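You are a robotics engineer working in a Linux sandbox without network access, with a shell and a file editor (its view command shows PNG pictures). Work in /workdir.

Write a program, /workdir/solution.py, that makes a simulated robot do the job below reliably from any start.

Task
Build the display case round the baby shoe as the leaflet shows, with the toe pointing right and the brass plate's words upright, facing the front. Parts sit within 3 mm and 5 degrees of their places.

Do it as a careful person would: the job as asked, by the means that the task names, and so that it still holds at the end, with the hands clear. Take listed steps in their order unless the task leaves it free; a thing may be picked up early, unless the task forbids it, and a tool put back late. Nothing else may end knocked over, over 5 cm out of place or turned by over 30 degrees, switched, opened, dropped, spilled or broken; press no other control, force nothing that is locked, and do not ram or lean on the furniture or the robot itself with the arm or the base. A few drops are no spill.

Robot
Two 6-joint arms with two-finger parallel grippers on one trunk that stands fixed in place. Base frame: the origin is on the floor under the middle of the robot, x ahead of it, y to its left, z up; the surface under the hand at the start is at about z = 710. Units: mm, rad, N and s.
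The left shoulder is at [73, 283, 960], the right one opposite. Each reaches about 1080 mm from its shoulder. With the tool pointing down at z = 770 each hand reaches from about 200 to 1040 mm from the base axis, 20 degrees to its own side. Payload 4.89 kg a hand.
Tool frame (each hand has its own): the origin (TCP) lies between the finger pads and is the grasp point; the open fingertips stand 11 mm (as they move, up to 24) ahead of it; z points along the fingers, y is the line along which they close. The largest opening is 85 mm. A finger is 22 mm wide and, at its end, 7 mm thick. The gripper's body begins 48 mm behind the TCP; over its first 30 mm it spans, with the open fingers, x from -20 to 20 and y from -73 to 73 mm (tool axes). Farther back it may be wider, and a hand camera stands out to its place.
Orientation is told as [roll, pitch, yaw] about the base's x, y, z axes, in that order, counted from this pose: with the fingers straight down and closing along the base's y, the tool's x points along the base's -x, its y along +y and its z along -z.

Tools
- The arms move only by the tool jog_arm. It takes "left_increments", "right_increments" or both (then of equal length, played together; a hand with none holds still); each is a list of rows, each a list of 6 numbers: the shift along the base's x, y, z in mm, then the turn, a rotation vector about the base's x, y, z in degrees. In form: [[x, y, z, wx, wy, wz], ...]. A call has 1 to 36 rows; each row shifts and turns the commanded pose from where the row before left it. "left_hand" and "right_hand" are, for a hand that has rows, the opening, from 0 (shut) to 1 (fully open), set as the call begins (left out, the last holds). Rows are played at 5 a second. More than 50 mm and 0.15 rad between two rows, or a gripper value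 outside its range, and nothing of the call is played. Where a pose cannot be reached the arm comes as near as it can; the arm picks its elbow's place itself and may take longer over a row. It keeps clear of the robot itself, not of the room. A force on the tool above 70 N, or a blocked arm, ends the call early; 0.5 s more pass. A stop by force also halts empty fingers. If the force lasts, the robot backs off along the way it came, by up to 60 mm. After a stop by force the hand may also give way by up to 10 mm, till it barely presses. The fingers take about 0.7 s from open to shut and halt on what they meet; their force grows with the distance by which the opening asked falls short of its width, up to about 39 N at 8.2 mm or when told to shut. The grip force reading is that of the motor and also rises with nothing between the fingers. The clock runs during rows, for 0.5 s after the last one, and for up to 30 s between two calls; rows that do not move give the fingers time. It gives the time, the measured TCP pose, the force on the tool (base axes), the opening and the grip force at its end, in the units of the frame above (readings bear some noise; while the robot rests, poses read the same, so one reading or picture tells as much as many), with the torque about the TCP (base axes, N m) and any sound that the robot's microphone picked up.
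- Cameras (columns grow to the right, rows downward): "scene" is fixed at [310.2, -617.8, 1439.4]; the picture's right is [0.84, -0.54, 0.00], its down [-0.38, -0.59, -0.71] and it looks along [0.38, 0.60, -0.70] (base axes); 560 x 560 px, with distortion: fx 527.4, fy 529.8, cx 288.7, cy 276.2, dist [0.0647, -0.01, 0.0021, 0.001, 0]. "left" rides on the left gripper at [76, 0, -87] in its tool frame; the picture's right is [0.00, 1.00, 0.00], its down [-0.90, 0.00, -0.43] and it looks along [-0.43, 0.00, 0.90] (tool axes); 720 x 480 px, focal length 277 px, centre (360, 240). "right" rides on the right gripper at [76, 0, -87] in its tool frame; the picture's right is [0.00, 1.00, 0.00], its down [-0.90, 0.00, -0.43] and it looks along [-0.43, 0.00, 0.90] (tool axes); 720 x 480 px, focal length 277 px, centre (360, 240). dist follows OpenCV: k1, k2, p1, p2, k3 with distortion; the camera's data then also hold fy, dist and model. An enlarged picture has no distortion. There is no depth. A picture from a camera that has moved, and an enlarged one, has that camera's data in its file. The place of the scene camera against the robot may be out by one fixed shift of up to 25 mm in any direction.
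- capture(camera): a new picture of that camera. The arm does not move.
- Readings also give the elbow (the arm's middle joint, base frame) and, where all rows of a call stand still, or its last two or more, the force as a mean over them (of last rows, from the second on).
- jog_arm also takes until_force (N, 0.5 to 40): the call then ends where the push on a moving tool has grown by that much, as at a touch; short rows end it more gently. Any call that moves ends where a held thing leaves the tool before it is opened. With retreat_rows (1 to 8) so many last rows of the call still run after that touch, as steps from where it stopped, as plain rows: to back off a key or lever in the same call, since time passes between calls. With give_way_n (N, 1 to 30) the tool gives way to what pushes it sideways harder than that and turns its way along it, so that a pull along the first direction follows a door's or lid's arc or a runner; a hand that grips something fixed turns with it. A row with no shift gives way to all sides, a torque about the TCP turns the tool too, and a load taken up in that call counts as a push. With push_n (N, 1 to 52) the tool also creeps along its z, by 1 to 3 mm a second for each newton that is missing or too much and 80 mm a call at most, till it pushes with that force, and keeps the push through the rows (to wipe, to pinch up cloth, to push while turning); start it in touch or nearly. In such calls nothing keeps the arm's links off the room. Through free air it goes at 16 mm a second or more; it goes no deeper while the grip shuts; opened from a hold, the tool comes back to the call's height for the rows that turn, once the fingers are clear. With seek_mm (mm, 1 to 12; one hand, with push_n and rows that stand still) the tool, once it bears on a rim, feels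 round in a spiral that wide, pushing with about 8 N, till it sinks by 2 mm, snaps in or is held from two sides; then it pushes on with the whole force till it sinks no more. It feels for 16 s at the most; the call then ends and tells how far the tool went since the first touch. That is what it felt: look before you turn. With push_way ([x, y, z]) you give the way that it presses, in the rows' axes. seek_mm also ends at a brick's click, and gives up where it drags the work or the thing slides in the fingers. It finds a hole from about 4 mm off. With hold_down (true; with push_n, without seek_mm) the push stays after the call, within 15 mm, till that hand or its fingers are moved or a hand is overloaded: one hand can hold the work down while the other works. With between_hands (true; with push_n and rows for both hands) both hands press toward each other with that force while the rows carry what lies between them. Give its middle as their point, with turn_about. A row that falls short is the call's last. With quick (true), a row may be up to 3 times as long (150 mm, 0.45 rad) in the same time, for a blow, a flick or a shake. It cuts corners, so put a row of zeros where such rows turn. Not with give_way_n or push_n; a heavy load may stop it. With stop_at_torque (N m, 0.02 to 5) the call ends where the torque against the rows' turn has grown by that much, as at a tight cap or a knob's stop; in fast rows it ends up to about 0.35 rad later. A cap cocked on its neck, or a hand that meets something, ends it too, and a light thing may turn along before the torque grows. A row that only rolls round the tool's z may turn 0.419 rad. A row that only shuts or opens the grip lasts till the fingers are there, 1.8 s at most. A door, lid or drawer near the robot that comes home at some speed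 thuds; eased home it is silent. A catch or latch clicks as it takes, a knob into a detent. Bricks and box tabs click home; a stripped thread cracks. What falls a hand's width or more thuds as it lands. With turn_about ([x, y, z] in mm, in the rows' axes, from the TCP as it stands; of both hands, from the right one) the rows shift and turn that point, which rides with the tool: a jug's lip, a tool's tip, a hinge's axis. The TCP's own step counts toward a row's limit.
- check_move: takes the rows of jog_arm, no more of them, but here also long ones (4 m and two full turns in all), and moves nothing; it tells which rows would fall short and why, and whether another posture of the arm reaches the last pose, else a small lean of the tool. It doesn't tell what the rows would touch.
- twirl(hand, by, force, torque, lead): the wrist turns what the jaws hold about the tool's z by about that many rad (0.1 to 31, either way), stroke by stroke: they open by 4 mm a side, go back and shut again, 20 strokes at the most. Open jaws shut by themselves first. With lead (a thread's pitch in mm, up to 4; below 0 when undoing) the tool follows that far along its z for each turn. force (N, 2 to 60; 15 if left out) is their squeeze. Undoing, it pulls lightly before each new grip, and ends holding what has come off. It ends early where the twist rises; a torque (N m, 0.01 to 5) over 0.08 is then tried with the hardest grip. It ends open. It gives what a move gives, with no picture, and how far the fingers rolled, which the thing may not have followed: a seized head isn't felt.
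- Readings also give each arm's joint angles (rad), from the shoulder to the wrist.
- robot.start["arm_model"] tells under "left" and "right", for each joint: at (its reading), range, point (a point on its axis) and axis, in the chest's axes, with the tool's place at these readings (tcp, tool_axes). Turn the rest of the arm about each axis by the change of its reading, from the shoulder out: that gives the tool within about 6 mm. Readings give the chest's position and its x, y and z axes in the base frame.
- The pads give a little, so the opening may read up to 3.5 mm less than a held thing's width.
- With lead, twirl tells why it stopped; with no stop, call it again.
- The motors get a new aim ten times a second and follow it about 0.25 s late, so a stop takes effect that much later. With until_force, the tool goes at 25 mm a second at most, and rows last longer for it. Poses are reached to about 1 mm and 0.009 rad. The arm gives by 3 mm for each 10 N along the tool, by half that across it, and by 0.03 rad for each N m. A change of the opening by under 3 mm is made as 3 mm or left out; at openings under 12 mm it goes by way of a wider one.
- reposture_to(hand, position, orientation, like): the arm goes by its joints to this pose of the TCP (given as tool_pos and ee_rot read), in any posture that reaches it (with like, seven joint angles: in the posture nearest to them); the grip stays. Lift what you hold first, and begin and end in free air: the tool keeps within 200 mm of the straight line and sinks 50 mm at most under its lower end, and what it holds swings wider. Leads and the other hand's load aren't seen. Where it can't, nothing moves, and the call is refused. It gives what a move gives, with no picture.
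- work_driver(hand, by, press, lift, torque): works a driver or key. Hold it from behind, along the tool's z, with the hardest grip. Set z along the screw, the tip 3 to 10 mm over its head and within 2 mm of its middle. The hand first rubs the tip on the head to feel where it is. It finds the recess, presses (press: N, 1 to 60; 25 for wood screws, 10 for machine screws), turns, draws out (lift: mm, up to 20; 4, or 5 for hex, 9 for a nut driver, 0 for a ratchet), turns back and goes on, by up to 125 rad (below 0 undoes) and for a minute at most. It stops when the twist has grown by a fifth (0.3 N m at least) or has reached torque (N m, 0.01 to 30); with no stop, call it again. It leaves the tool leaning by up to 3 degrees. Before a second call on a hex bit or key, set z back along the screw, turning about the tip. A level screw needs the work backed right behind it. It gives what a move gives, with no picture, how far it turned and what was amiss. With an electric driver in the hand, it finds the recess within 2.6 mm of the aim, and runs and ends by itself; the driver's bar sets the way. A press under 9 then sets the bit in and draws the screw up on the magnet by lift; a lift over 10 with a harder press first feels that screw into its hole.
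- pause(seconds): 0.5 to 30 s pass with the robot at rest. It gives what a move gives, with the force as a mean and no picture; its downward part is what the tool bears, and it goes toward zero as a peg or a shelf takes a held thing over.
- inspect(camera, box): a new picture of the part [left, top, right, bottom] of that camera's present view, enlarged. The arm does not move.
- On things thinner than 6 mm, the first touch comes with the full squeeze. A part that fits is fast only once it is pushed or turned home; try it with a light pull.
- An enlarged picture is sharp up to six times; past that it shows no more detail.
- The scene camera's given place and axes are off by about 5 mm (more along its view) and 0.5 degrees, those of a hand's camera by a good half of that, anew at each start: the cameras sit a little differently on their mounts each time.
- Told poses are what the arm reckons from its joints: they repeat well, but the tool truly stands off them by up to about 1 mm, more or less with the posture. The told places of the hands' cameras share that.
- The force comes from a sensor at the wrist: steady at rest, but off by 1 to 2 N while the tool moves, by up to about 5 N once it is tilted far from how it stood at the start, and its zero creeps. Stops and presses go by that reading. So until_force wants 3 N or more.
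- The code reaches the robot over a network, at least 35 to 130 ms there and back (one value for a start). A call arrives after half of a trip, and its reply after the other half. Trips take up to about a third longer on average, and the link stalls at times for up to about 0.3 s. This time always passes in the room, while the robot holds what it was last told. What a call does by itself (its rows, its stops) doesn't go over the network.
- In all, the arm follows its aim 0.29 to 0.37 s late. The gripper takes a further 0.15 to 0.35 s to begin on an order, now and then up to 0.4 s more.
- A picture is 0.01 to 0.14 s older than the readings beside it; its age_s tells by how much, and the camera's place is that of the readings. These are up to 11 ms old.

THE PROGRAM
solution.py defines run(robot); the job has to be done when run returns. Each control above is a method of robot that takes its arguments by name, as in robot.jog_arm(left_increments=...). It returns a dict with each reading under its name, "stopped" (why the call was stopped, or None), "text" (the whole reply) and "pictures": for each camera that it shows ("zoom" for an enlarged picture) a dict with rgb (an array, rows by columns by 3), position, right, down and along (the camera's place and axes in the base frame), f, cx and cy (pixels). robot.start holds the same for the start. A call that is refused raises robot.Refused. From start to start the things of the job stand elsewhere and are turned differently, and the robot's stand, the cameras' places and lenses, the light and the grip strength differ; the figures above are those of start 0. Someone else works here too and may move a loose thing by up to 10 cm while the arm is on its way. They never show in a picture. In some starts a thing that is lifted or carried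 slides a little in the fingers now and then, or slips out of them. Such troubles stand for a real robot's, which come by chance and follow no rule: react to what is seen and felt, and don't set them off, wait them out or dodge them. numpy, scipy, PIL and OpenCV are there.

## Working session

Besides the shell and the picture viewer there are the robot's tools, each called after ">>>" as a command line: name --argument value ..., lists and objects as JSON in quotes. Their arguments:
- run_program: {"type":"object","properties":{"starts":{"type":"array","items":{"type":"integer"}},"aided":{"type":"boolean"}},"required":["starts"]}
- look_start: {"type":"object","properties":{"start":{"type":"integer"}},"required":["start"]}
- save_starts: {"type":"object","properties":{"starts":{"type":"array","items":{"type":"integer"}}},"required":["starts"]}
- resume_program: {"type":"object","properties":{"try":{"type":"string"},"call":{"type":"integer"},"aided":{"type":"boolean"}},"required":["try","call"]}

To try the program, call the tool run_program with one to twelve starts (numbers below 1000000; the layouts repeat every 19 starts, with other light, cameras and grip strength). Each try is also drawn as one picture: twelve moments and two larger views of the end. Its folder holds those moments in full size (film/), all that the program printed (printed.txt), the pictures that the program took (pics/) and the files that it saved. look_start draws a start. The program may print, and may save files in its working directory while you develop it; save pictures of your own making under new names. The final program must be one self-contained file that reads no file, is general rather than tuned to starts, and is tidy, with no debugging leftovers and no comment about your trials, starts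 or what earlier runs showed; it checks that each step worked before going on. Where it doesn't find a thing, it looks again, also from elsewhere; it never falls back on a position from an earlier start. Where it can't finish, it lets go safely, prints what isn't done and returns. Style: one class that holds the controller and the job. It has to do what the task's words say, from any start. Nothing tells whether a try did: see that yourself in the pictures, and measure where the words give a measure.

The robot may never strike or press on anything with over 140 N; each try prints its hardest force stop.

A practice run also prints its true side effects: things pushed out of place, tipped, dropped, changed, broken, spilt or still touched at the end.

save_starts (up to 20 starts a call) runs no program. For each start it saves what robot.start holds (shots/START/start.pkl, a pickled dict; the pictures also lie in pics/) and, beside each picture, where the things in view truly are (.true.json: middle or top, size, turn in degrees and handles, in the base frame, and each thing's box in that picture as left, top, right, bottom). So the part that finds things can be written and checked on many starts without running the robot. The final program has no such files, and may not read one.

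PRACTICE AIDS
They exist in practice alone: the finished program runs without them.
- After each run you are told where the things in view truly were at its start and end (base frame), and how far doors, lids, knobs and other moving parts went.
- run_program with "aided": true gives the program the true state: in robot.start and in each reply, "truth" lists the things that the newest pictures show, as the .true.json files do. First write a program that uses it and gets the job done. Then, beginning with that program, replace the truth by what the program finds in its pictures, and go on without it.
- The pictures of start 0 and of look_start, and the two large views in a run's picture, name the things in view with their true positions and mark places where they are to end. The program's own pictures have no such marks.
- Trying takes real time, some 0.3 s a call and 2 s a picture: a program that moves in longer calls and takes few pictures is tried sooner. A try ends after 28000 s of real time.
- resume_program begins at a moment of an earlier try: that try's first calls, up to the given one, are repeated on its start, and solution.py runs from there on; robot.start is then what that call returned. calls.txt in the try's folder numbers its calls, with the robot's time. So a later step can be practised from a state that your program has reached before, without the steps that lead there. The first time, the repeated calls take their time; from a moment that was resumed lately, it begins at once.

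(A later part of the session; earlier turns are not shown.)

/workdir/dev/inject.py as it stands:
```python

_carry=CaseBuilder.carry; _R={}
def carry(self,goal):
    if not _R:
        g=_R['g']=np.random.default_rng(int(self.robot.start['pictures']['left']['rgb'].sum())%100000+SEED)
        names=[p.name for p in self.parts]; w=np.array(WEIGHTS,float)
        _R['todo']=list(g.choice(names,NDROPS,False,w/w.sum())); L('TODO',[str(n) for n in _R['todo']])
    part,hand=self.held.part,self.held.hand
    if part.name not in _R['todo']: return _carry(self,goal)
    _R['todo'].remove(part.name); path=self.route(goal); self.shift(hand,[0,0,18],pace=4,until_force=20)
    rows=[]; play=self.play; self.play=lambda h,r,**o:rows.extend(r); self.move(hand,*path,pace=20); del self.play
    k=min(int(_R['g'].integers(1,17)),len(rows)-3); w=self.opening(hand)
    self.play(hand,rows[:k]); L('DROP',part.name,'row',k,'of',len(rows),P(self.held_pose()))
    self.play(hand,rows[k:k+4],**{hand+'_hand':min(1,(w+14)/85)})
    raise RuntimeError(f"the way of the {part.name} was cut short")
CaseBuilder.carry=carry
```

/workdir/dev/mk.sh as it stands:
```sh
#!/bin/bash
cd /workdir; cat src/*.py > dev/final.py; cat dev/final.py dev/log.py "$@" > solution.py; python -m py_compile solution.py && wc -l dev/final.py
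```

>>> run_program --starts '[300,301,302,303,304,305,306,307,308,309,310,311]'

```text
start 300: the program ran to its end; ended at 787 s after 411 calls; force stops 0; side effects: none; picture: runs/034_start300/film.png
truly, at the start (base frame, mm): stone plinth middle [726.0, -130.0, 727.0], turned -97.0 degrees; felt pad middle [594.0, 144.0, 727.0], turned -95.0 degrees; baby shoe middle [572.0, -318.0, 743.0], turned 6.0 degrees; corner post middle [674.0, 262.0, 768.0], turned -95.0 degrees; corner post middle [669.0, 202.0, 768.0], turned -95.0 degrees; corner post middle [664.0, 143.0, 768.0], turned -95.0 degrees; corner post middle [659.0, 83.0, 768.0], turned -95.0 degrees; back panel middle [832.0, 178.0, 767.0], turned -95.0 degrees; long pane middle [783.0, 183.0, 767.0], turned -95.0 degrees; short pane middle [736.0, 227.0, 767.0], turned -95.0 degrees; short pane middle [726.0, 107.0, 767.0], turned -95.0 degrees; case lid middle [719.0, -393.0, 741.0], turned -90.0 degrees; brass plate middle [525.0, -464.0, 734.0], turned -90.0 degrees; pane board middle [706.0, 169.0, 722.0], turned -95.0 degrees; black tin lid middle [800.0, 347.0, 727.0], turned -109.0 degrees; black polish tin middle [800.0, 347.0, 719.0], turned -109.0 degrees
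truly, at the end (base frame, mm): stone plinth middle [726.0, -130.0, 727.0], turned -97.0 degrees; felt pad middle [734.0, -132.0, 743.0], turned -97.0 degrees; baby shoe middle [735.0, -132.0, 777.0], turned -96.0 degrees; corner post middle [694.0, -38.0, 784.0], turned -96.0 degrees; corner post middle [674.0, -212.0, 784.0], turned -96.0 degrees; corner post middle [794.0, -49.0, 784.0], turned -97.0 degrees; corner post middle [773.0, -224.0, 784.0], turned -97.0 degrees; back panel middle [783.0, -137.0, 783.0], turned -97.0 degrees; long pane middle [684.0, -125.0, 783.0], turned -97.0 degrees; short pane middle [745.0, -43.0, 783.0], turned -7.0 degrees; short pane middle [724.0, -218.0, 783.0], turned -7.0 degrees; case lid middle [734.0, -131.0, 845.0], turned -96.0 degrees; brass plate middle [656.0, -122.0, 750.0], turned -97.0 degrees; case lid board middle [639.0, -394.0, 722.0], turned -90.0 degrees
truly, parts that move: right desk drawer slides from 0 (shut) to 260 (open) mm: 0 at the start, 0 to 0 on the way, 0 at the end; left desk drawer slides from 0 (shut) to 260 (open) mm: 0 at the start, 0 to 0 on the way, 0 at the end

start 301: the program ran to its end; ended at 1058 s after 540 calls; force stops 0; side effects: none; picture: runs/034_start301/film.png
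truly, at the start (base frame, mm): stone plinth middle [786.0, -151.0, 727.0], turned -98.0 degrees; felt pad middle [677.0, 114.0, 727.0], turned -97.0 degrees; baby shoe middle [645.0, -355.0, 743.0], turned -77.0 degrees; corner post middle [761.0, 230.0, 768.0], turned -97.0 degrees; corner post middle [754.0, 170.0, 768.0], turned -97.0 degrees; corner post middle [747.0, 111.0, 768.0], turned -97.0 degrees; corner post middle [740.0, 51.0, 768.0], turned -97.0 degrees; back panel middle [917.0, 141.0, 767.0], turned -97.0 degrees; long pane middle [867.0, 147.0, 767.0], turned -97.0 degrees; short pane middle [822.0, 192.0, 767.0], turned -97.0 degrees; short pane middle [808.0, 73.0, 767.0], turned -97.0 degrees; case lid middle [789.0, -430.0, 741.0], turned -92.0 degrees; brass plate middle [591.0, -493.0, 734.0], turned -92.0 degrees; case lid board middle [709.0, -427.0, 722.0], turned -92.0 degrees; pane board middle [791.0, 136.0, 722.0], turned -97.0 degrees; right desk drawer middle [680.0, -304.0, 615.0], slid to 0.0 (shut 0.0, open 260.0)
truly, at the end (base frame, mm): stone plinth middle [726.0, -143.0, 727.0], turned -98.0 degrees; felt pad middle [733.0, -144.0, 743.0], turned -98.0 degrees; baby shoe middle [734.0, -142.0, 777.0], turned -99.0 degrees; corner post middle [697.0, -50.0, 784.0], turned -98.0 degrees; corner post middle [672.0, -224.0, 784.0], turned -98.0 degrees; corner post middle [796.0, -63.0, 784.0], turned -98.0 degrees; corner post middle [771.0, -238.0, 784.0], turned -98.0 degrees; back panel middle [783.0, -150.0, 783.0], turned -98.0 degrees; long pane middle [684.0, -137.0, 783.0], turned -98.0 degrees; short pane middle [747.0, -56.0, 783.0], turned -8.0 degrees; short pane middle [722.0, -231.0, 783.0], turned -8.0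 degrees; case lid middle [734.0, -144.0, 845.0], turned -98.0 degrees; brass plate middle [657.0, -133.0, 750.0], turned -98.0 degrees; case lid board middle [709.0, -427.0, 722.0], turned -92.0 degrees
truly, parts that move: right desk drawer slides from 0 (shut) to 260 (open) mm: 0 at the start, 0 to 0 on the way, 0 at the end; left desk drawer slides from 0 (shut) to 260 (open) mm: 0 at the start, 0 to 0 on the way, 0 at the end

start 302: the program ran to its end; ended at 930 s after 489 calls; force stops 0; side effects: none; picture: runs/034_start302/film.png
truly, at the start (base frame, mm): stone plinth middle [742.0, -76.0, 727.0], turned -92.0 degrees; felt pad middle [606.0, 181.0, 727.0], turned -92.0 degrees; baby shoe middle [618.0, -260.0, 743.0], turned -166.0 degrees; corner post middle [680.0, 304.0, 768.0], turned -92.0 degrees; corner post middle [678.0, 244.0, 768.0], turned -92.0 degrees; corner post middle [676.0, 184.0, 768.0], turned -92.0 degrees; corner post middle [674.0, 124.0, 768.0], turned -92.0 degrees; back panel middle [843.0, 228.0, 767.0], turned -92.0 degrees; long pane middle [793.0, 230.0, 767.0], turned -92.0 degrees; short pane middle [744.0, 271.0, 767.0], turned -92.0 degrees; short pane middle [740.0, 151.0, 767.0], turned -92.0 degrees; case lid middle [768.0, -352.0, 741.0], turned -88.0 degrees; brass plate middle [575.0, -430.0, 734.0], turned -88.0 degrees; case lid board middle [688.0, -355.0, 722.0], turned -88.0 degrees; right desk drawer middle [643.0, -235.0, 615.0], slid to 0.0 (shut 0.0, open 260.0); display case leaflet middle [1023.0, -274.0, 843.0], turned -89.0 degrees
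truly, at the end (base frame, mm): stone plinth middle [742.0, -76.0, 727.0], turned -92.0 degrees; felt pad middle [750.0, -77.0, 743.0], turned -92.0 degrees; baby shoe middle [750.0, -77.0, 777.0], turned -92.0 degrees; corner post middle [702.0, 13.0, 784.0], turned -92.0 degrees; corner post middle [698.0, -163.0, 784.0], turned -92.0 degrees; corner post middle [802.0, 10.0, 784.0], turned -92.0 degrees; corner post middle [797.0, -166.0, 784.0], turned -91.0 degrees; back panel middle [799.0, -78.0, 783.0], turned -92.0 degrees; long pane middle [700.0, -75.0, 783.0], turned -91.0 degrees; short pane middle [753.0, 11.0, 783.0], turned -2.0 degrees; short pane middle [748.0, -165.0, 783.0], turned -2.0 degrees; case lid middle [750.0, -76.0, 846.0], turned -91.0 degrees; brass plate middle [672.0, -74.0, 750.0], turned -92.0 degrees; case lid board middle [688.0, -355.0, 722.0], turned -88.0 degrees
truly, parts that move: right desk drawer slides from 0 (shut) to 260 (open) mm: 0 at the start, 0 to 0 on the way, 0 at the end; left desk drawer slides from 0 (shut) to 260 (open) mm: 0 at the start, 0 to 0 on the way, 0 at the end

start 303: the program ran to its end; ended at 782 s after 394 calls; force stops 0; side effects: none; picture: runs/034_start303/film.png
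truly, at the start (base frame, mm): stone plinth middle [803.0, -14.0, 727.0], turned -86.0 degrees; felt pad middle [659.0, 251.0, 727.0], turned -92.0 degrees; baby shoe middle [667.0, -233.0, 743.0], turned 165.0 degrees; corner post middle [734.0, 374.0, 768.0], turned -92.0 degrees; corner post middle [731.0, 314.0, 768.0], turned -92.0 degrees; corner post middle [729.0, 254.0, 768.0], turned -92.0 degrees; corner post middle [727.0, 194.0, 768.0], turned -92.0 degrees; back panel middle [896.0, 298.0, 767.0], turned -92.0 degrees; long pane middle [846.0, 300.0, 767.0], turned -92.0 degrees; short pane middle [797.0, 342.0, 767.0], turned -92.0 degrees; short pane middle [793.0, 222.0, 767.0], turned -92.0 degrees; case lid middle [815.0, -288.0, 741.0], turned -95.0 degrees; brass plate middle [615.0, -341.0, 734.0], turned -95.0 degrees; pane board middle [770.0, 282.0, 722.0], turned -92.0 degrees; case lid board middle [736.0, -281.0, 722.0], turned -95.0 degrees; black tin lid middle [859.0, 488.0, 727.0], turned -96.0 degrees
truly, at the end (base frame, mm): stone plinth middle [803.0, -14.0, 727.0], turned -86.0 degrees; felt pad middle [810.0, -14.0, 743.0], turned -86.0 degrees; baby shoe middle [810.0, -13.0, 777.0], turned -87.0 degrees; corner post middle [755.0, 71.0, 784.0], turned -86.0 degrees; corner post middle [766.0, -104.0, 784.0], turned -86.0 degrees; corner post middle [855.0, 78.0, 784.0], turned -86.0 degrees; corner post middle [867.0, -98.0, 784.0], turned -87.0 degrees; back panel middle [861.0, -10.0, 783.0], turned -86.0 degrees; long pane middle [761.0, -16.0, 783.0], turned -86.0 degrees; short pane middle [805.0, 75.0, 783.0], turned 4.0 degrees; short pane middle [817.0, -100.0, 783.0], turned 4.0 degrees; case lid middle [811.0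, -12.0, 845.0], turned -86.0 degrees; brass plate middle [733.0, -19.0, 750.0], turned -86.0 degrees
truly, parts that move: right desk drawer slides from 0 (shut) to 260 (open) mm: 0 at the start, 0 to 0 on the way, 0 at the end; left desk drawer slides from 0 (shut) to 260 (open) mm: 0 at the start, 0 to 0 on the way, 0 at the end

start 304: the program ran to its end; ended at 772 s after 394 calls; force stops 0; side effects: none; picture: runs/034_start304/film.png
truly, at the start (base frame, mm): stone plinth middle [769.0, 0.0, 727.0], turned -89.0 degrees; felt pad middle [586.0, 251.0, 727.0], turned -89.0 degrees; baby shoe middle [595.0, -200.0, 743.0], turned 103.0 degrees; corner post middle [654.0, 377.0, 768.0], turned -89.0 degrees; corner post middle [655.0, 317.0, 768.0], turned -89.0 degrees; corner post middle [656.0, 257.0, 768.0], turned -89.0 degrees; corner post middle [657.0, 197.0, 768.0], turned -89.0 degrees; back panel middle [820.0, 309.0, 767.0], turned -89.0 degrees; long pane middle [770.0, 309.0, 767.0], turned -89.0 degrees; short pane middle [719.0, 348.0, 767.0], turned -89.0 degrees; short pane middle [721.0, 228.0, 767.0], turned -89.0 degrees; case lid middle [762.0, -262.0, 741.0], turned -80.0 degrees; brass plate middle [581.0, -363.0, 734.0], turned -80.0 degrees; case lid board middle [683.0, -275.0, 722.0], turned -80.0 degrees; pane board middle [695.0, 287.0, 722.0], turned -89.0 degrees; right desk drawer middle [644.0, -163.0, 615.0], slid to 0.0 (shut 0.0, open 260.0)
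truly, at the end (base frame, mm): stone plinth middle [769.0, 0.0, 727.0], turned -89.0 degrees; felt pad middle [777.0, 0.0, 743.0], turned -89.0 degrees; baby shoe middle [778.0, 0.0, 777.0], turned -90.0 degrees; corner post middle [726.0, 88.0, 784.0], turned -89.0 degrees; corner post middle [728.0, -88.0, 784.0], turned -89.0 degrees; corner post middle [827.0, 89.0, 784.0], turned -89.0 degrees; corner post middle [829.0, -87.0, 784.0], turned -89.0 degrees; back panel middle [827.0, 1.0, 783.0], turned -89.0 degrees; long pane middle [727.0, 0.0, 783.0], turned -90.0 degrees; short pane middle [777.0, 89.0, 783.0], turned 1.0 degrees; short pane middle [779.0, -88.0, 783.0], turned 1.0 degrees; case lid middle [778.0, 0.0, 845.0], turned -89.0 degrees; brass plate middle [699.0, 0.0, 750.0], turned -89.0 degrees; bar of soap middle [745.0, 618.0, 734.0], turned -95.0 degrees; soap dish middle [745.0, 618.0, 722.0], turned -95.0 degrees
truly, parts that move: right desk drawer slides from 0 (shut) to 260 (open) mm: 0 at the start, 0 to 0 on the way, 0 at the end; left desk drawer slides from 0 (shut) to 260 (open) mm: 0 at the start, 0 to 0 on the way, 0 at the end

start 305: the program ran to its end; ended at 819 s after 420 calls; force stops 0; side effects: none; picture: runs/034_start305/film.png
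truly, at the start (base frame, mm): stone plinth middle [906.0, 45.0, 727.0], turned -94.0 degrees; felt pad middle [717.0, 284.0, 727.0], turned -84.0 degrees; baby shoe middle [789.0, -157.0, 743.0], turned 26.0 degrees; corner post middle [774.0, 416.0, 768.0], turned -84.0 degrees; corner post middle [780.0, 356.0, 768.0], turned -84.0 degrees; corner post middle [786.0, 297.0, 768.0], turned -84.0 degrees; corner post middle [793.0, 237.0, 768.0], turned -84.0 degrees; back panel middle [945.0, 364.0, 767.0], turned -84.0 degrees; long pane middle [896.0, 359.0, 767.0], turned -84.0 degrees; short pane middle [842.0, 393.0, 767.0], turned -84.0 degrees; short pane middle [854.0, 274.0, 767.0], turned -84.0 degrees; case lid middle [940.0, -225.0, 741.0], turned -85.0 degrees; brass plate middle [752.0, -311.0, 734.0], turned -85.0 degrees; pane board middle [823.0, 331.0, 722.0], turned -84.0 degrees; left desk drawer middle [760.0, 374.0, 615.0], slid to 0.0 (shut 0.0, open 260.0); black tin lid middle [890.0, 535.0, 727.0], turned -71.0 degrees
truly, at the end (base frame, mm): stone plinth middle [804.0, 54.0, 727.0], turned -94.0 degrees; felt pad middle [812.0, 53.0, 743.0], turned -94.0 degrees; baby shoe middle [813.0, 53.0, 777.0], turned -94.0 degrees; corner post middle [769.0, 144.0, 784.0], turned -94.0 degrees; corner post middle [756.0, -31.0, 784.0], turned -93.0 degrees; corner post middle [868.0, 138.0, 784.0], turned -94.0 degrees; corner post middle [857.0, -38.0, 784.0], turned -94.0 degrees; back panel middle [862.0, 49.0, 783.0], turned -94.0 degrees; long pane middle [762.0, 56.0, 783.0], turned -94.0 degrees; short pane middle [819.0, 141.0, 783.0], turned -4.0 degrees; short pane middle [807.0, -35.0, 783.0], turned -4.0 degrees; case lid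 middle [812.0, 53.0, 845.0], turned -94.0 degrees; brass plate middle [734.0, 59.0, 750.0], turned -94.0 degrees
truly, parts that move: left desk drawer slides from 0 (shut) to 260 (open) mm: 0 at the start, 0 to 0 on the way, 0 at the end; right desk drawer slides from 0 (shut) to 260 (open) mm: 0 at the start, 0 to 0 on the way, 0 at the end

start 306: the program ran to its end; ended at 926 s after 468 calls; force stops 0; side effects: none; picture: runs/034_start306/film.png
truly, at the start (base frame, mm): stone plinth middle [747.0, -111.0, 727.0], turned -97.0 degrees; felt pad middle [573.0, 152.0, 727.0], turned -89.0 degrees; baby shoe middle [639.0, -362.0, 743.0], turned -67.0 degrees; corner post middle [641.0, 277.0, 768.0], turned -89.0 degrees; corner post middle [642.0, 217.0, 768.0], turned -89.0 degrees; corner post middle [643.0, 157.0, 768.0], turned -89.0 degrees; corner post middle [643.0, 97.0, 768.0], turned -89.0 degrees; back panel middle [807.0, 209.0, 767.0], turned -89.0 degrees; long pane middle [757.0, 209.0, 767.0], turned -89.0 degrees; short pane middle [707.0, 248.0, 767.0], turned -89.0 degrees; short pane middle [708.0, 128.0, 767.0], turned -89.0 degrees; case lid middle [769.0, -371.0, 741.0], turned -89.0 degrees; brass plate middle [575.0, -443.0, 734.0], turned -89.0 degrees; case lid board middle [689.0, -372.0, 722.0], turned -89.0 degrees; display case leaflet middle [987.0, -291.0, 843.0], turned -96.0 degrees; right desk drawer middle [629.0, -263.0, 615.0], slid to 0.0 (shut 0.0, open 260.0)
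truly, at the end (base frame, mm): stone plinth middle [747.0, -111.0, 727.0], turned -97.0 degrees; felt pad middle [755.0, -112.0, 743.0], turned -97.0 degrees; baby shoe middle [755.0, -112.0, 777.0], turned -97.0 degrees; corner post middle [717.0, -18.0, 784.0], turned -97.0 degrees; corner post middle [695.0, -193.0, 784.0], turned -97.0 degrees; corner post middle [816.0, -31.0, 784.0], turned -97.0 degrees; corner post middle [794.0, -206.0, 784.0], turned -97.0 degrees; back panel middle [805.0, -118.0, 783.0], turned -97.0 degrees; long pane middle [706.0, -105.0, 783.0], turned -97.0 degrees; short pane middle [767.0, -24.0, 783.0], turned -7.0 degrees; short pane middle [745.0, -199.0, 783.0], turned -7.0 degrees; case lid middle [756.0, -112.0, 845.0], turned -97.0 degrees; brass plate middle [678.0, -102.0, 750.0], turned -97.0 degrees; case lid board middle [689.0, -372.0, 722.0], turned -89.0 degrees; bar of soap middle [775.0, 529.0, 734.0], turned -82.0 degrees
truly, parts that move: right desk drawer slides from 0 (shut) to 260 (open) mm: 0 at the start, 0 to 0 on the way, 0 at the end; left desk drawer slides from 0 (shut) to 260 (open) mm: 0 at the start, 0 to 0 on the way, 0 at the end

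start 307: the program ran to its end; ended at 844 s after 412 calls; force stops 0; side effects: none; picture: runs/034_start307/film.png
truly, at the start (base frame, mm): stone plinth middle [828.0, -59.0, 727.0], turned -92.0 degrees; felt pad middle [703.0, 191.0, 727.0], turned -92.0 degrees; baby shoe middle [701.0, -241.0, 743.0], turned -161.0 degrees; corner post middle [778.0, 313.0, 768.0], turned -92.0 degrees; corner post middle [776.0, 254.0, 768.0], turned -92.0 degrees; corner post middle [773.0, 194.0, 768.0], turned -92.0 degrees; corner post middle [771.0, 134.0, 768.0], turned -92.0 degrees; back panel middle [940.0, 237.0, 767.0], turned -92.0 degrees; long pane middle [890.0, 239.0, 767.0], turned -92.0 degrees; short pane middle [842.0, 281.0, 767.0], turned -92.0 degrees; short pane middle [837.0, 161.0, 767.0], turned -92.0 degrees; case lid middle [855.0, -336.0, 741.0], turned -94.0 degrees; brass plate middle [656.0, -393.0, 734.0], turned -94.0 degrees; pane board middle [815.0, 222.0, 722.0], turned -92.0 degrees; case lid board middle [775.0, -331.0, 722.0], turned -94.0 degrees; right desk drawer middle [737.0, -225.0, 615.0], slid to 0.0 (shut 0.0, open 260.0)
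truly, at the end (base frame, mm): stone plinth middle [787.0, -57.0, 727.0], turned -93.0 degrees; felt pad middle [795.0, -58.0, 743.0], turned -93.0 degrees; baby shoe middle [796.0, -57.0, 777.0], turned -93.0 degrees; corner post middle [749.0, 33.0, 784.0], turned -93.0 degrees; corner post middle [741.0, -143.0, 784.0], turned -93.0 degrees; corner post middle [849.0, 28.0, 784.0], turned -93.0 degrees; corner post middle [841.0, -148.0, 784.0], turned -92.0 degrees; back panel middle [845.0, -60.0, 783.0], turned -93.0 degrees; long pane middle [745.0, -55.0, 783.0], turned -93.0 degrees; short pane middle [799.0, 30.0, 783.0], turned -3.0 degrees; short pane middle [791.0, -145.0, 783.0], turned -2.0 degrees; case lid middle [795.0, -57.0, 845.0], turned -92.0 degrees; brass plate middle [717.0, -53.0, 750.0], turned -93.0 degrees
truly, parts that move: right desk drawer slides from 0 (shut) to 260 (open) mm: 0 at the start, 0 to 0 on the way, 0 at the end; left desk drawer slides from 0 (shut) to 260 (open) mm: 0 at the start, 0 to 0 on the way, 0 at the end

start 308: the program ran to its end; ended at 855 s after 432 calls; force stops 0; side effects: none; picture: runs/034_start308/film.png
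truly, at the start (base frame, mm): stone plinth middle [756.0, -40.0, 727.0], turned -88.0 degrees; felt pad middle [601.0, 213.0, 727.0], turned -88.0 degrees; baby shoe middle [635.0, -277.0, 743.0], turned -2.0 degrees; corner post middle [668.0, 340.0, 768.0], turned -88.0 degrees; corner post middle [669.0, 280.0, 768.0], turned -88.0 degrees; corner post middle [671.0, 220.0, 768.0], turned -88.0 degrees; corner post middle [673.0, 160.0, 768.0], turned -88.0 degrees; back panel middle [835.0, 275.0, 767.0], turned -88.0 degrees; long pane middle [785.0, 273.0, 767.0], turned -88.0 degrees; short pane middle [734.0, 312.0, 767.0], turned -88.0 degrees; short pane middle [737.0, 192.0, 767.0], turned -88.0 degrees; case lid middle [789.0, -294.0, 741.0], turned -83.0 degrees; brass plate middle [604.0, -388.0, 734.0], turned -83.0 degrees; pane board middle [710.0, 251.0, 722.0], turned -88.0 degrees; case lid board middle [710.0, -304.0, 722.0], turned -83.0 degrees; black tin lid middle [779.0, 455.0, 727.0], turned -61.0 degrees
truly, at the end (base frame, mm): stone plinth middle [756.0, -40.0, 727.0], turned -88.0 degrees; felt pad middle [764.0, -41.0, 743.0], turned -88.0 degrees; baby shoe middle [764.0, -41.0, 777.0], turned -88.0 degrees; corner post middle [711.0, 46.0, 784.0], turned -88.0 degrees; corner post middle [716.0, -130.0, 784.0], turned -88.0 degrees; corner post middle [811.0, 49.0, 784.0], turned -87.0 degrees; corner post middle [817.0, -127.0, 784.0], turned -88.0 degrees; back panel middle [814.0, -39.0, 783.0], turned -88.0 degrees; long pane middle [713.0, -43.0, 783.0], turned -88.0 degrees; short pane middle [761.0, 47.0, 783.0], turned 2.0 degrees; short pane middle [766.0, -129.0, 783.0], turned 2.0 degrees; case lid middle [764.0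, -41.0, 845.0], turned -88.0 degrees; brass plate middle [686.0, -43.0, 750.0], turned -88.0 degrees
truly, parts that move: right desk drawer slides from 0 (shut) to 260 (open) mm: 0 at the start, 0 to 0 on the way, 0 at the end; left desk drawer slides from 0 (shut) to 260 (open) mm: 0 at the start, 0 to 0 on the way, 0 at the end

start 309: the program ran to its end; ended at 1123 s after 541 calls; force stops 0; side effects: none; picture: runs/034_start309/film.png
truly, at the start (base frame, mm): stone plinth middle [817.0, -20.0, 727.0], turned -85.0 degrees; felt pad middle [668.0, 240.0, 727.0], turned -92.0 degrees; baby shoe middle [705.0, -254.0, 743.0], turned -66.0 degrees; corner post middle [742.0, 363.0, 768.0], turned -92.0 degrees; corner post middle [740.0, 303.0, 768.0], turned -92.0 degrees; corner post middle [738.0, 243.0, 768.0], turned -92.0 degrees; corner post middle [736.0, 183.0, 768.0], turned -92.0 degrees; back panel middle [905.0, 287.0, 767.0], turned -92.0 degrees; long pane middle [855.0, 289.0, 767.0], turned -92.0 degrees; short pane middle [806.0, 331.0, 767.0], turned -92.0 degrees; short pane middle [802.0, 211.0, 767.0], turned -92.0 degrees; case lid middle [834.0, -291.0, 741.0], turned -90.0 degrees; brass plate middle [639.0, -361.0, 734.0], turned -90.0 degrees; case lid board middle [754.0, -291.0, 722.0], turned -90.0 degrees; right desk drawer middle [706.0, -176.0, 615.0], slid to 0.0 (shut 0.0, open 260.0); pane board middle [779.0, 271.0, 722.0], turned -92.0 degrees
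truly, at the end (base frame, mm): stone plinth middle [805.0, -21.0, 727.0], turned -85.0 degrees; felt pad middle [813.0, -21.0, 743.0], turned -85.0 degrees; baby shoe middle [814.0, -20.0, 777.0], turned -86.0 degrees; corner post middle [756.0, 63.0, 784.0], turned -85.0 degrees; corner post middle [770.0, -112.0, 784.0], turned -85.0 degrees; corner post middle [856.0, 71.0, 784.0], turned -85.0 degrees; corner post middle [871.0, -104.0, 784.0], turned -85.0 degrees; back panel middle [863.0, -17.0, 783.0], turned -85.0 degrees; long pane middle [763.0, -25.0, 783.0], turned -85.0 degrees; short pane middle [805.0, 67.0, 783.0], turned 4.0 degrees; short pane middle [820.0, -108.0, 783.0], turned 4.0 degrees; case lid middle [813.0, -20.0, 845.0], turned -85.0 degrees; brass plate middle [736.0, -26.0, 750.0], turned -85.0 degrees
truly, parts that move: right desk drawer slides from 0 (shut) to 260 (open) mm: 0 at the start, 0 to 0 on the way, 0 at the end; left desk drawer slides from 0 (shut) to 260 (open) mm: 0 at the start, 0 to 0 on the way, 0 at the end

start 310: the program ran to its end; ended at 769 s after 401 calls; force stops 0; side effects: none; picture: runs/034_start310/film.png
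truly, at the start (base frame, mm): stone plinth middle [735.0, -106.0, 727.0], turned -89.0 degrees; felt pad middle [597.0, 138.0, 727.0], turned -89.0 degrees; baby shoe middle [653.0, -327.0, 743.0], turned -50.0 degrees; corner post middle [665.0, 264.0, 768.0], turned -89.0 degrees; corner post middle [666.0, 204.0, 768.0], turned -89.0 degrees; corner post middle [667.0, 144.0, 768.0], turned -89.0 degrees; corner post middle [668.0, 84.0, 768.0], turned -89.0 degrees; back panel middle [831.0, 196.0, 767.0], turned -89.0 degrees; long pane middle [781.0, 195.0, 767.0], turned -89.0 degrees; short pane middle [731.0, 234.0, 767.0], turned -89.0 degrees; short pane middle [732.0, 114.0, 767.0], turned -89.0 degrees; case lid middle [789.0, -392.0, 741.0], turned -89.0 degrees; brass plate middle [596.0, -465.0, 734.0], turned -89.0 degrees; case lid board middle [709.0, -393.0, 722.0], turned -89.0 degrees; pane board middle [707.0, 174.0, 722.0], turned -89.0 degrees; right desk drawer middle [654.0, -277.0, 615.0], slid to 0.0 (shut 0.0, open 260.0)
truly, at the end (base frame, mm): stone plinth middle [735.0, -106.0, 727.0], turned -89.0 degrees; felt pad middle [743.0, -105.0, 743.0], turned -89.0 degrees; baby shoe middle [743.0, -105.0, 777.0], turned -90.0 degrees; corner post middle [692.0, -18.0, 784.0], turned -89.0 degrees; corner post middle [694.0, -194.0, 784.0], turned -89.0 degrees; corner post middle [792.0, -17.0, 784.0], turned -89.0 degrees; corner post middle [794.0, -193.0, 784.0], turned -89.0 degrees; back panel middle [793.0, -106.0, 783.0], turned -89.0 degrees; long pane middle [693.0, -107.0, 783.0], turned -90.0 degrees; short pane middle [743.0, -17.0, 783.0], turned 1.0 degrees; short pane middle [744.0, -194.0, 783.0], turned 1.0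 degrees; case lid middle [743.0, -105.0, 845.0], turned -89.0 degrees; brass plate middle [665.0, -106.0, 750.0], turned -89.0 degrees; bar of soap middle [751.0, 511.0, 734.0], turned -82.0 degrees; case lid board middle [709.0, -393.0, 722.0], turned -89.0 degrees; soap dish middle [751.0, 511.0, 722.0], turned -82.0 degrees
truly, parts that move: right desk drawer slides from 0 (shut) to 260 (open) mm: 0 at the start, 0 to 0 on the way, 0 at the end; left desk drawer slides from 0 (shut) to 260 (open) mm: 0 at the start, 0 to 0 on the way, 0 at the end

start 311: the program ran to its end; ended at 1152 s after 592 calls; force stops 0; side effects: none; picture: runs/034_start311/film.png
truly, at the start (base frame, mm): stone plinth middle [826.0, 117.0, 727.0], turned -91.0 degrees; felt pad middle [639.0, 360.0, 727.0], turned -84.0 degrees; baby shoe middle [735.0, -113.0, 743.0], turned 121.0 degrees; corner post middle [696.0, 491.0, 768.0], turned -84.0 degrees; corner post middle [702.0, 431.0, 768.0], turned -84.0 degrees; corner post middle [708.0, 372.0, 768.0], turned -84.0 degrees; corner post middle [714.0, 312.0, 768.0], turned -84.0 degrees; back panel middle [867.0, 438.0, 767.0], turned -84.0 degrees; long pane middle [817.0, 433.0, 767.0], turned -84.0 degrees; short pane middle [764.0, 468.0, 767.0], turned -84.0 degrees; short pane middle [775.0, 348.0, 767.0], turned -84.0 degrees; case lid middle [879.0, -144.0, 741.0], turned -84.0 degrees; brass plate middle [692.0, -233.0, 734.0], turned -84.0 degrees; pane board middle [745.0, 405.0, 722.0], turned -84.0 degrees; left desk drawer middle [681.0, 449.0, 615.0], slid to 0.0 (shut 0.0, open 260.0); case lid board middle [800.0, -152.0, 722.0], turned -84.0 degrees
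truly, at the end (base frame, mm): stone plinth middle [755.0, 126.0, 727.0], turned -91.0 degrees; felt pad middle [762.0, 126.0, 743.0], turned -91.0 degrees; baby shoe middle [764.0, 126.0, 777.0], turned -92.0 degrees; corner post middle [714.0, 215.0, 784.0], turned -91.0 degrees; corner post middle [711.0, 39.0, 784.0], turned -91.0 degrees; corner post middle [815.0, 212.0, 784.0], turned -91.0 degrees; corner post middle [811.0, 36.0, 784.0], turned -91.0 degrees; back panel middle [813.0, 124.0, 783.0], turned -91.0 degrees; long pane middle [712.0, 126.0, 783.0], turned -91.0 degrees; short pane middle [764.0, 214.0, 783.0], turned -2.0 degrees; short pane middle [761.0, 37.0, 783.0], turned -1.0 degrees; case lid middle [762.0, 126.0, 846.0], turned -91.0 degrees; brass plate middle [685.0, 128.0, 750.0], turned -91.0 degrees
truly, parts that move: left desk drawer slides from 0 (shut) to 260 (open) mm: 0 at the start, 0 to 0 on the way, 0 at the end; right desk drawer slides from 0 (shut) to 260 (open) mm: 0 at the start, 0 to 0 on the way, 0 at the end
```

```bash
cd /workdir && for d in runs/034_*; do echo "$d $(tail -1 $d/log.txt) $(cat $d/printed.txt | head -2)"; grep "^!!" $d/log.txt; grep "^< check baby" $d/log.txt; done; cat dev/_x.py
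```

```text
runs/034_start300 real 1699.180356502533 
< check baby shoe [ 1.35 -0.25  0.05 -0.01  0.05  0.56]
runs/034_start301 real 2085.338238477707 
!! c120 the way of the baby shoe was cut short
!! c268 the way of the front right post was cut short
< check baby shoe [-0.13  1.57  0.12  0.02 -0.   -1.22]
runs/034_start302 real 1957.9719460010529 
!! c113 the way of the baby shoe was cut short
< check baby shoe [ 0.51 -0.07  0.1   0.02  0.01 -0.34]
runs/034_start303 real 1661.8531396389008 
< check baby shoe [-0.31  0.52  0.01 -0.02  0.04 -1.01]
runs/034_start304 real 1660.8369200229645 
< check baby shoe [ 0.45  0.2   0.1   0.03  0.01 -0.81]
runs/034_start305 real 1742.691193819046 
< check baby shoe [ 0.56 -0.23  0.08  0.01  0.02 -0.17]
runs/034_start306 real 1925.1819496154785 
!! c219 the way of the front left post was cut short
< check baby shoe [-0.06  0.6   0.09 -0.03  0.04 -0.18]
runs/034_start307 real 1822.0221037864685 
< check baby shoe [ 1.01  0.78  0.08 -0.03  0.04 -0.62]
runs/034_start308 real 1802.0583555698395 
< check baby shoe [ 0.47 -0.65  0.08  0.01  0.02 -0.51]
runs/034_start309 real 2275.8316419124603 
!! c185 the way of the back left post was cut short
!! c469 the way of the lid was cut short
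< check baby shoe [ 0.39  0.31  0.07  0.03 -0.01 -0.93]
runs/034_start310 real 1660.672458410263 
< check baby shoe [-0.14  0.69  0.13  0.02  0.01 -0.96]
runs/034_start311 real 2306.132614135742 
!! c123 the way of the baby shoe was cut short
!! c518 the way of the lid was cut short
< check baby shoe [ 0.59  0.69  0.03 -0.01  0.04 -0.83]
SEED=1; NDROPS=3; CAP=6000; WEIGHTS=[1,2,1,.5,.5,.5,.5,1.2,1,1,1,3]
```

View /workdir/runs/034_start311/film.png

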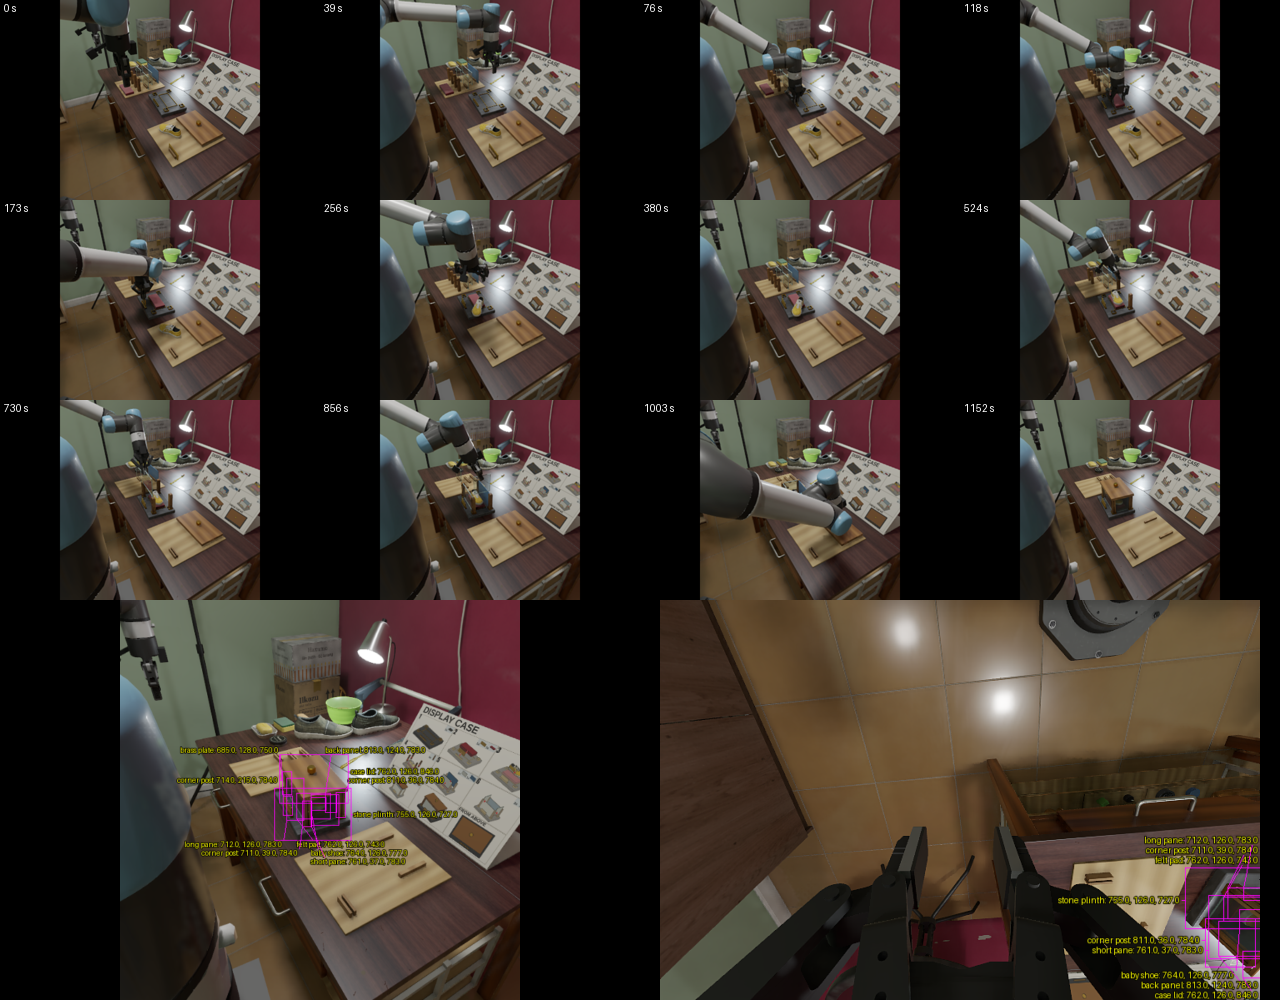

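```bash
cd /workdir && cp -r src dev/src_034 && echo 'SEED=7; NDROPS=3; CAP=5400; WEIGHTS=[1,1.3,1.5,.5,.5,.5,.5,1.3,1,1,1,1]' > dev/_x.py && sed -i 's/len(rows)-3)/max(1,len(rows)-4))/' dev/inject.py && dev/mk.sh dev/inject.py dev/_x.py
```

```text
1751 dev/final.py
```

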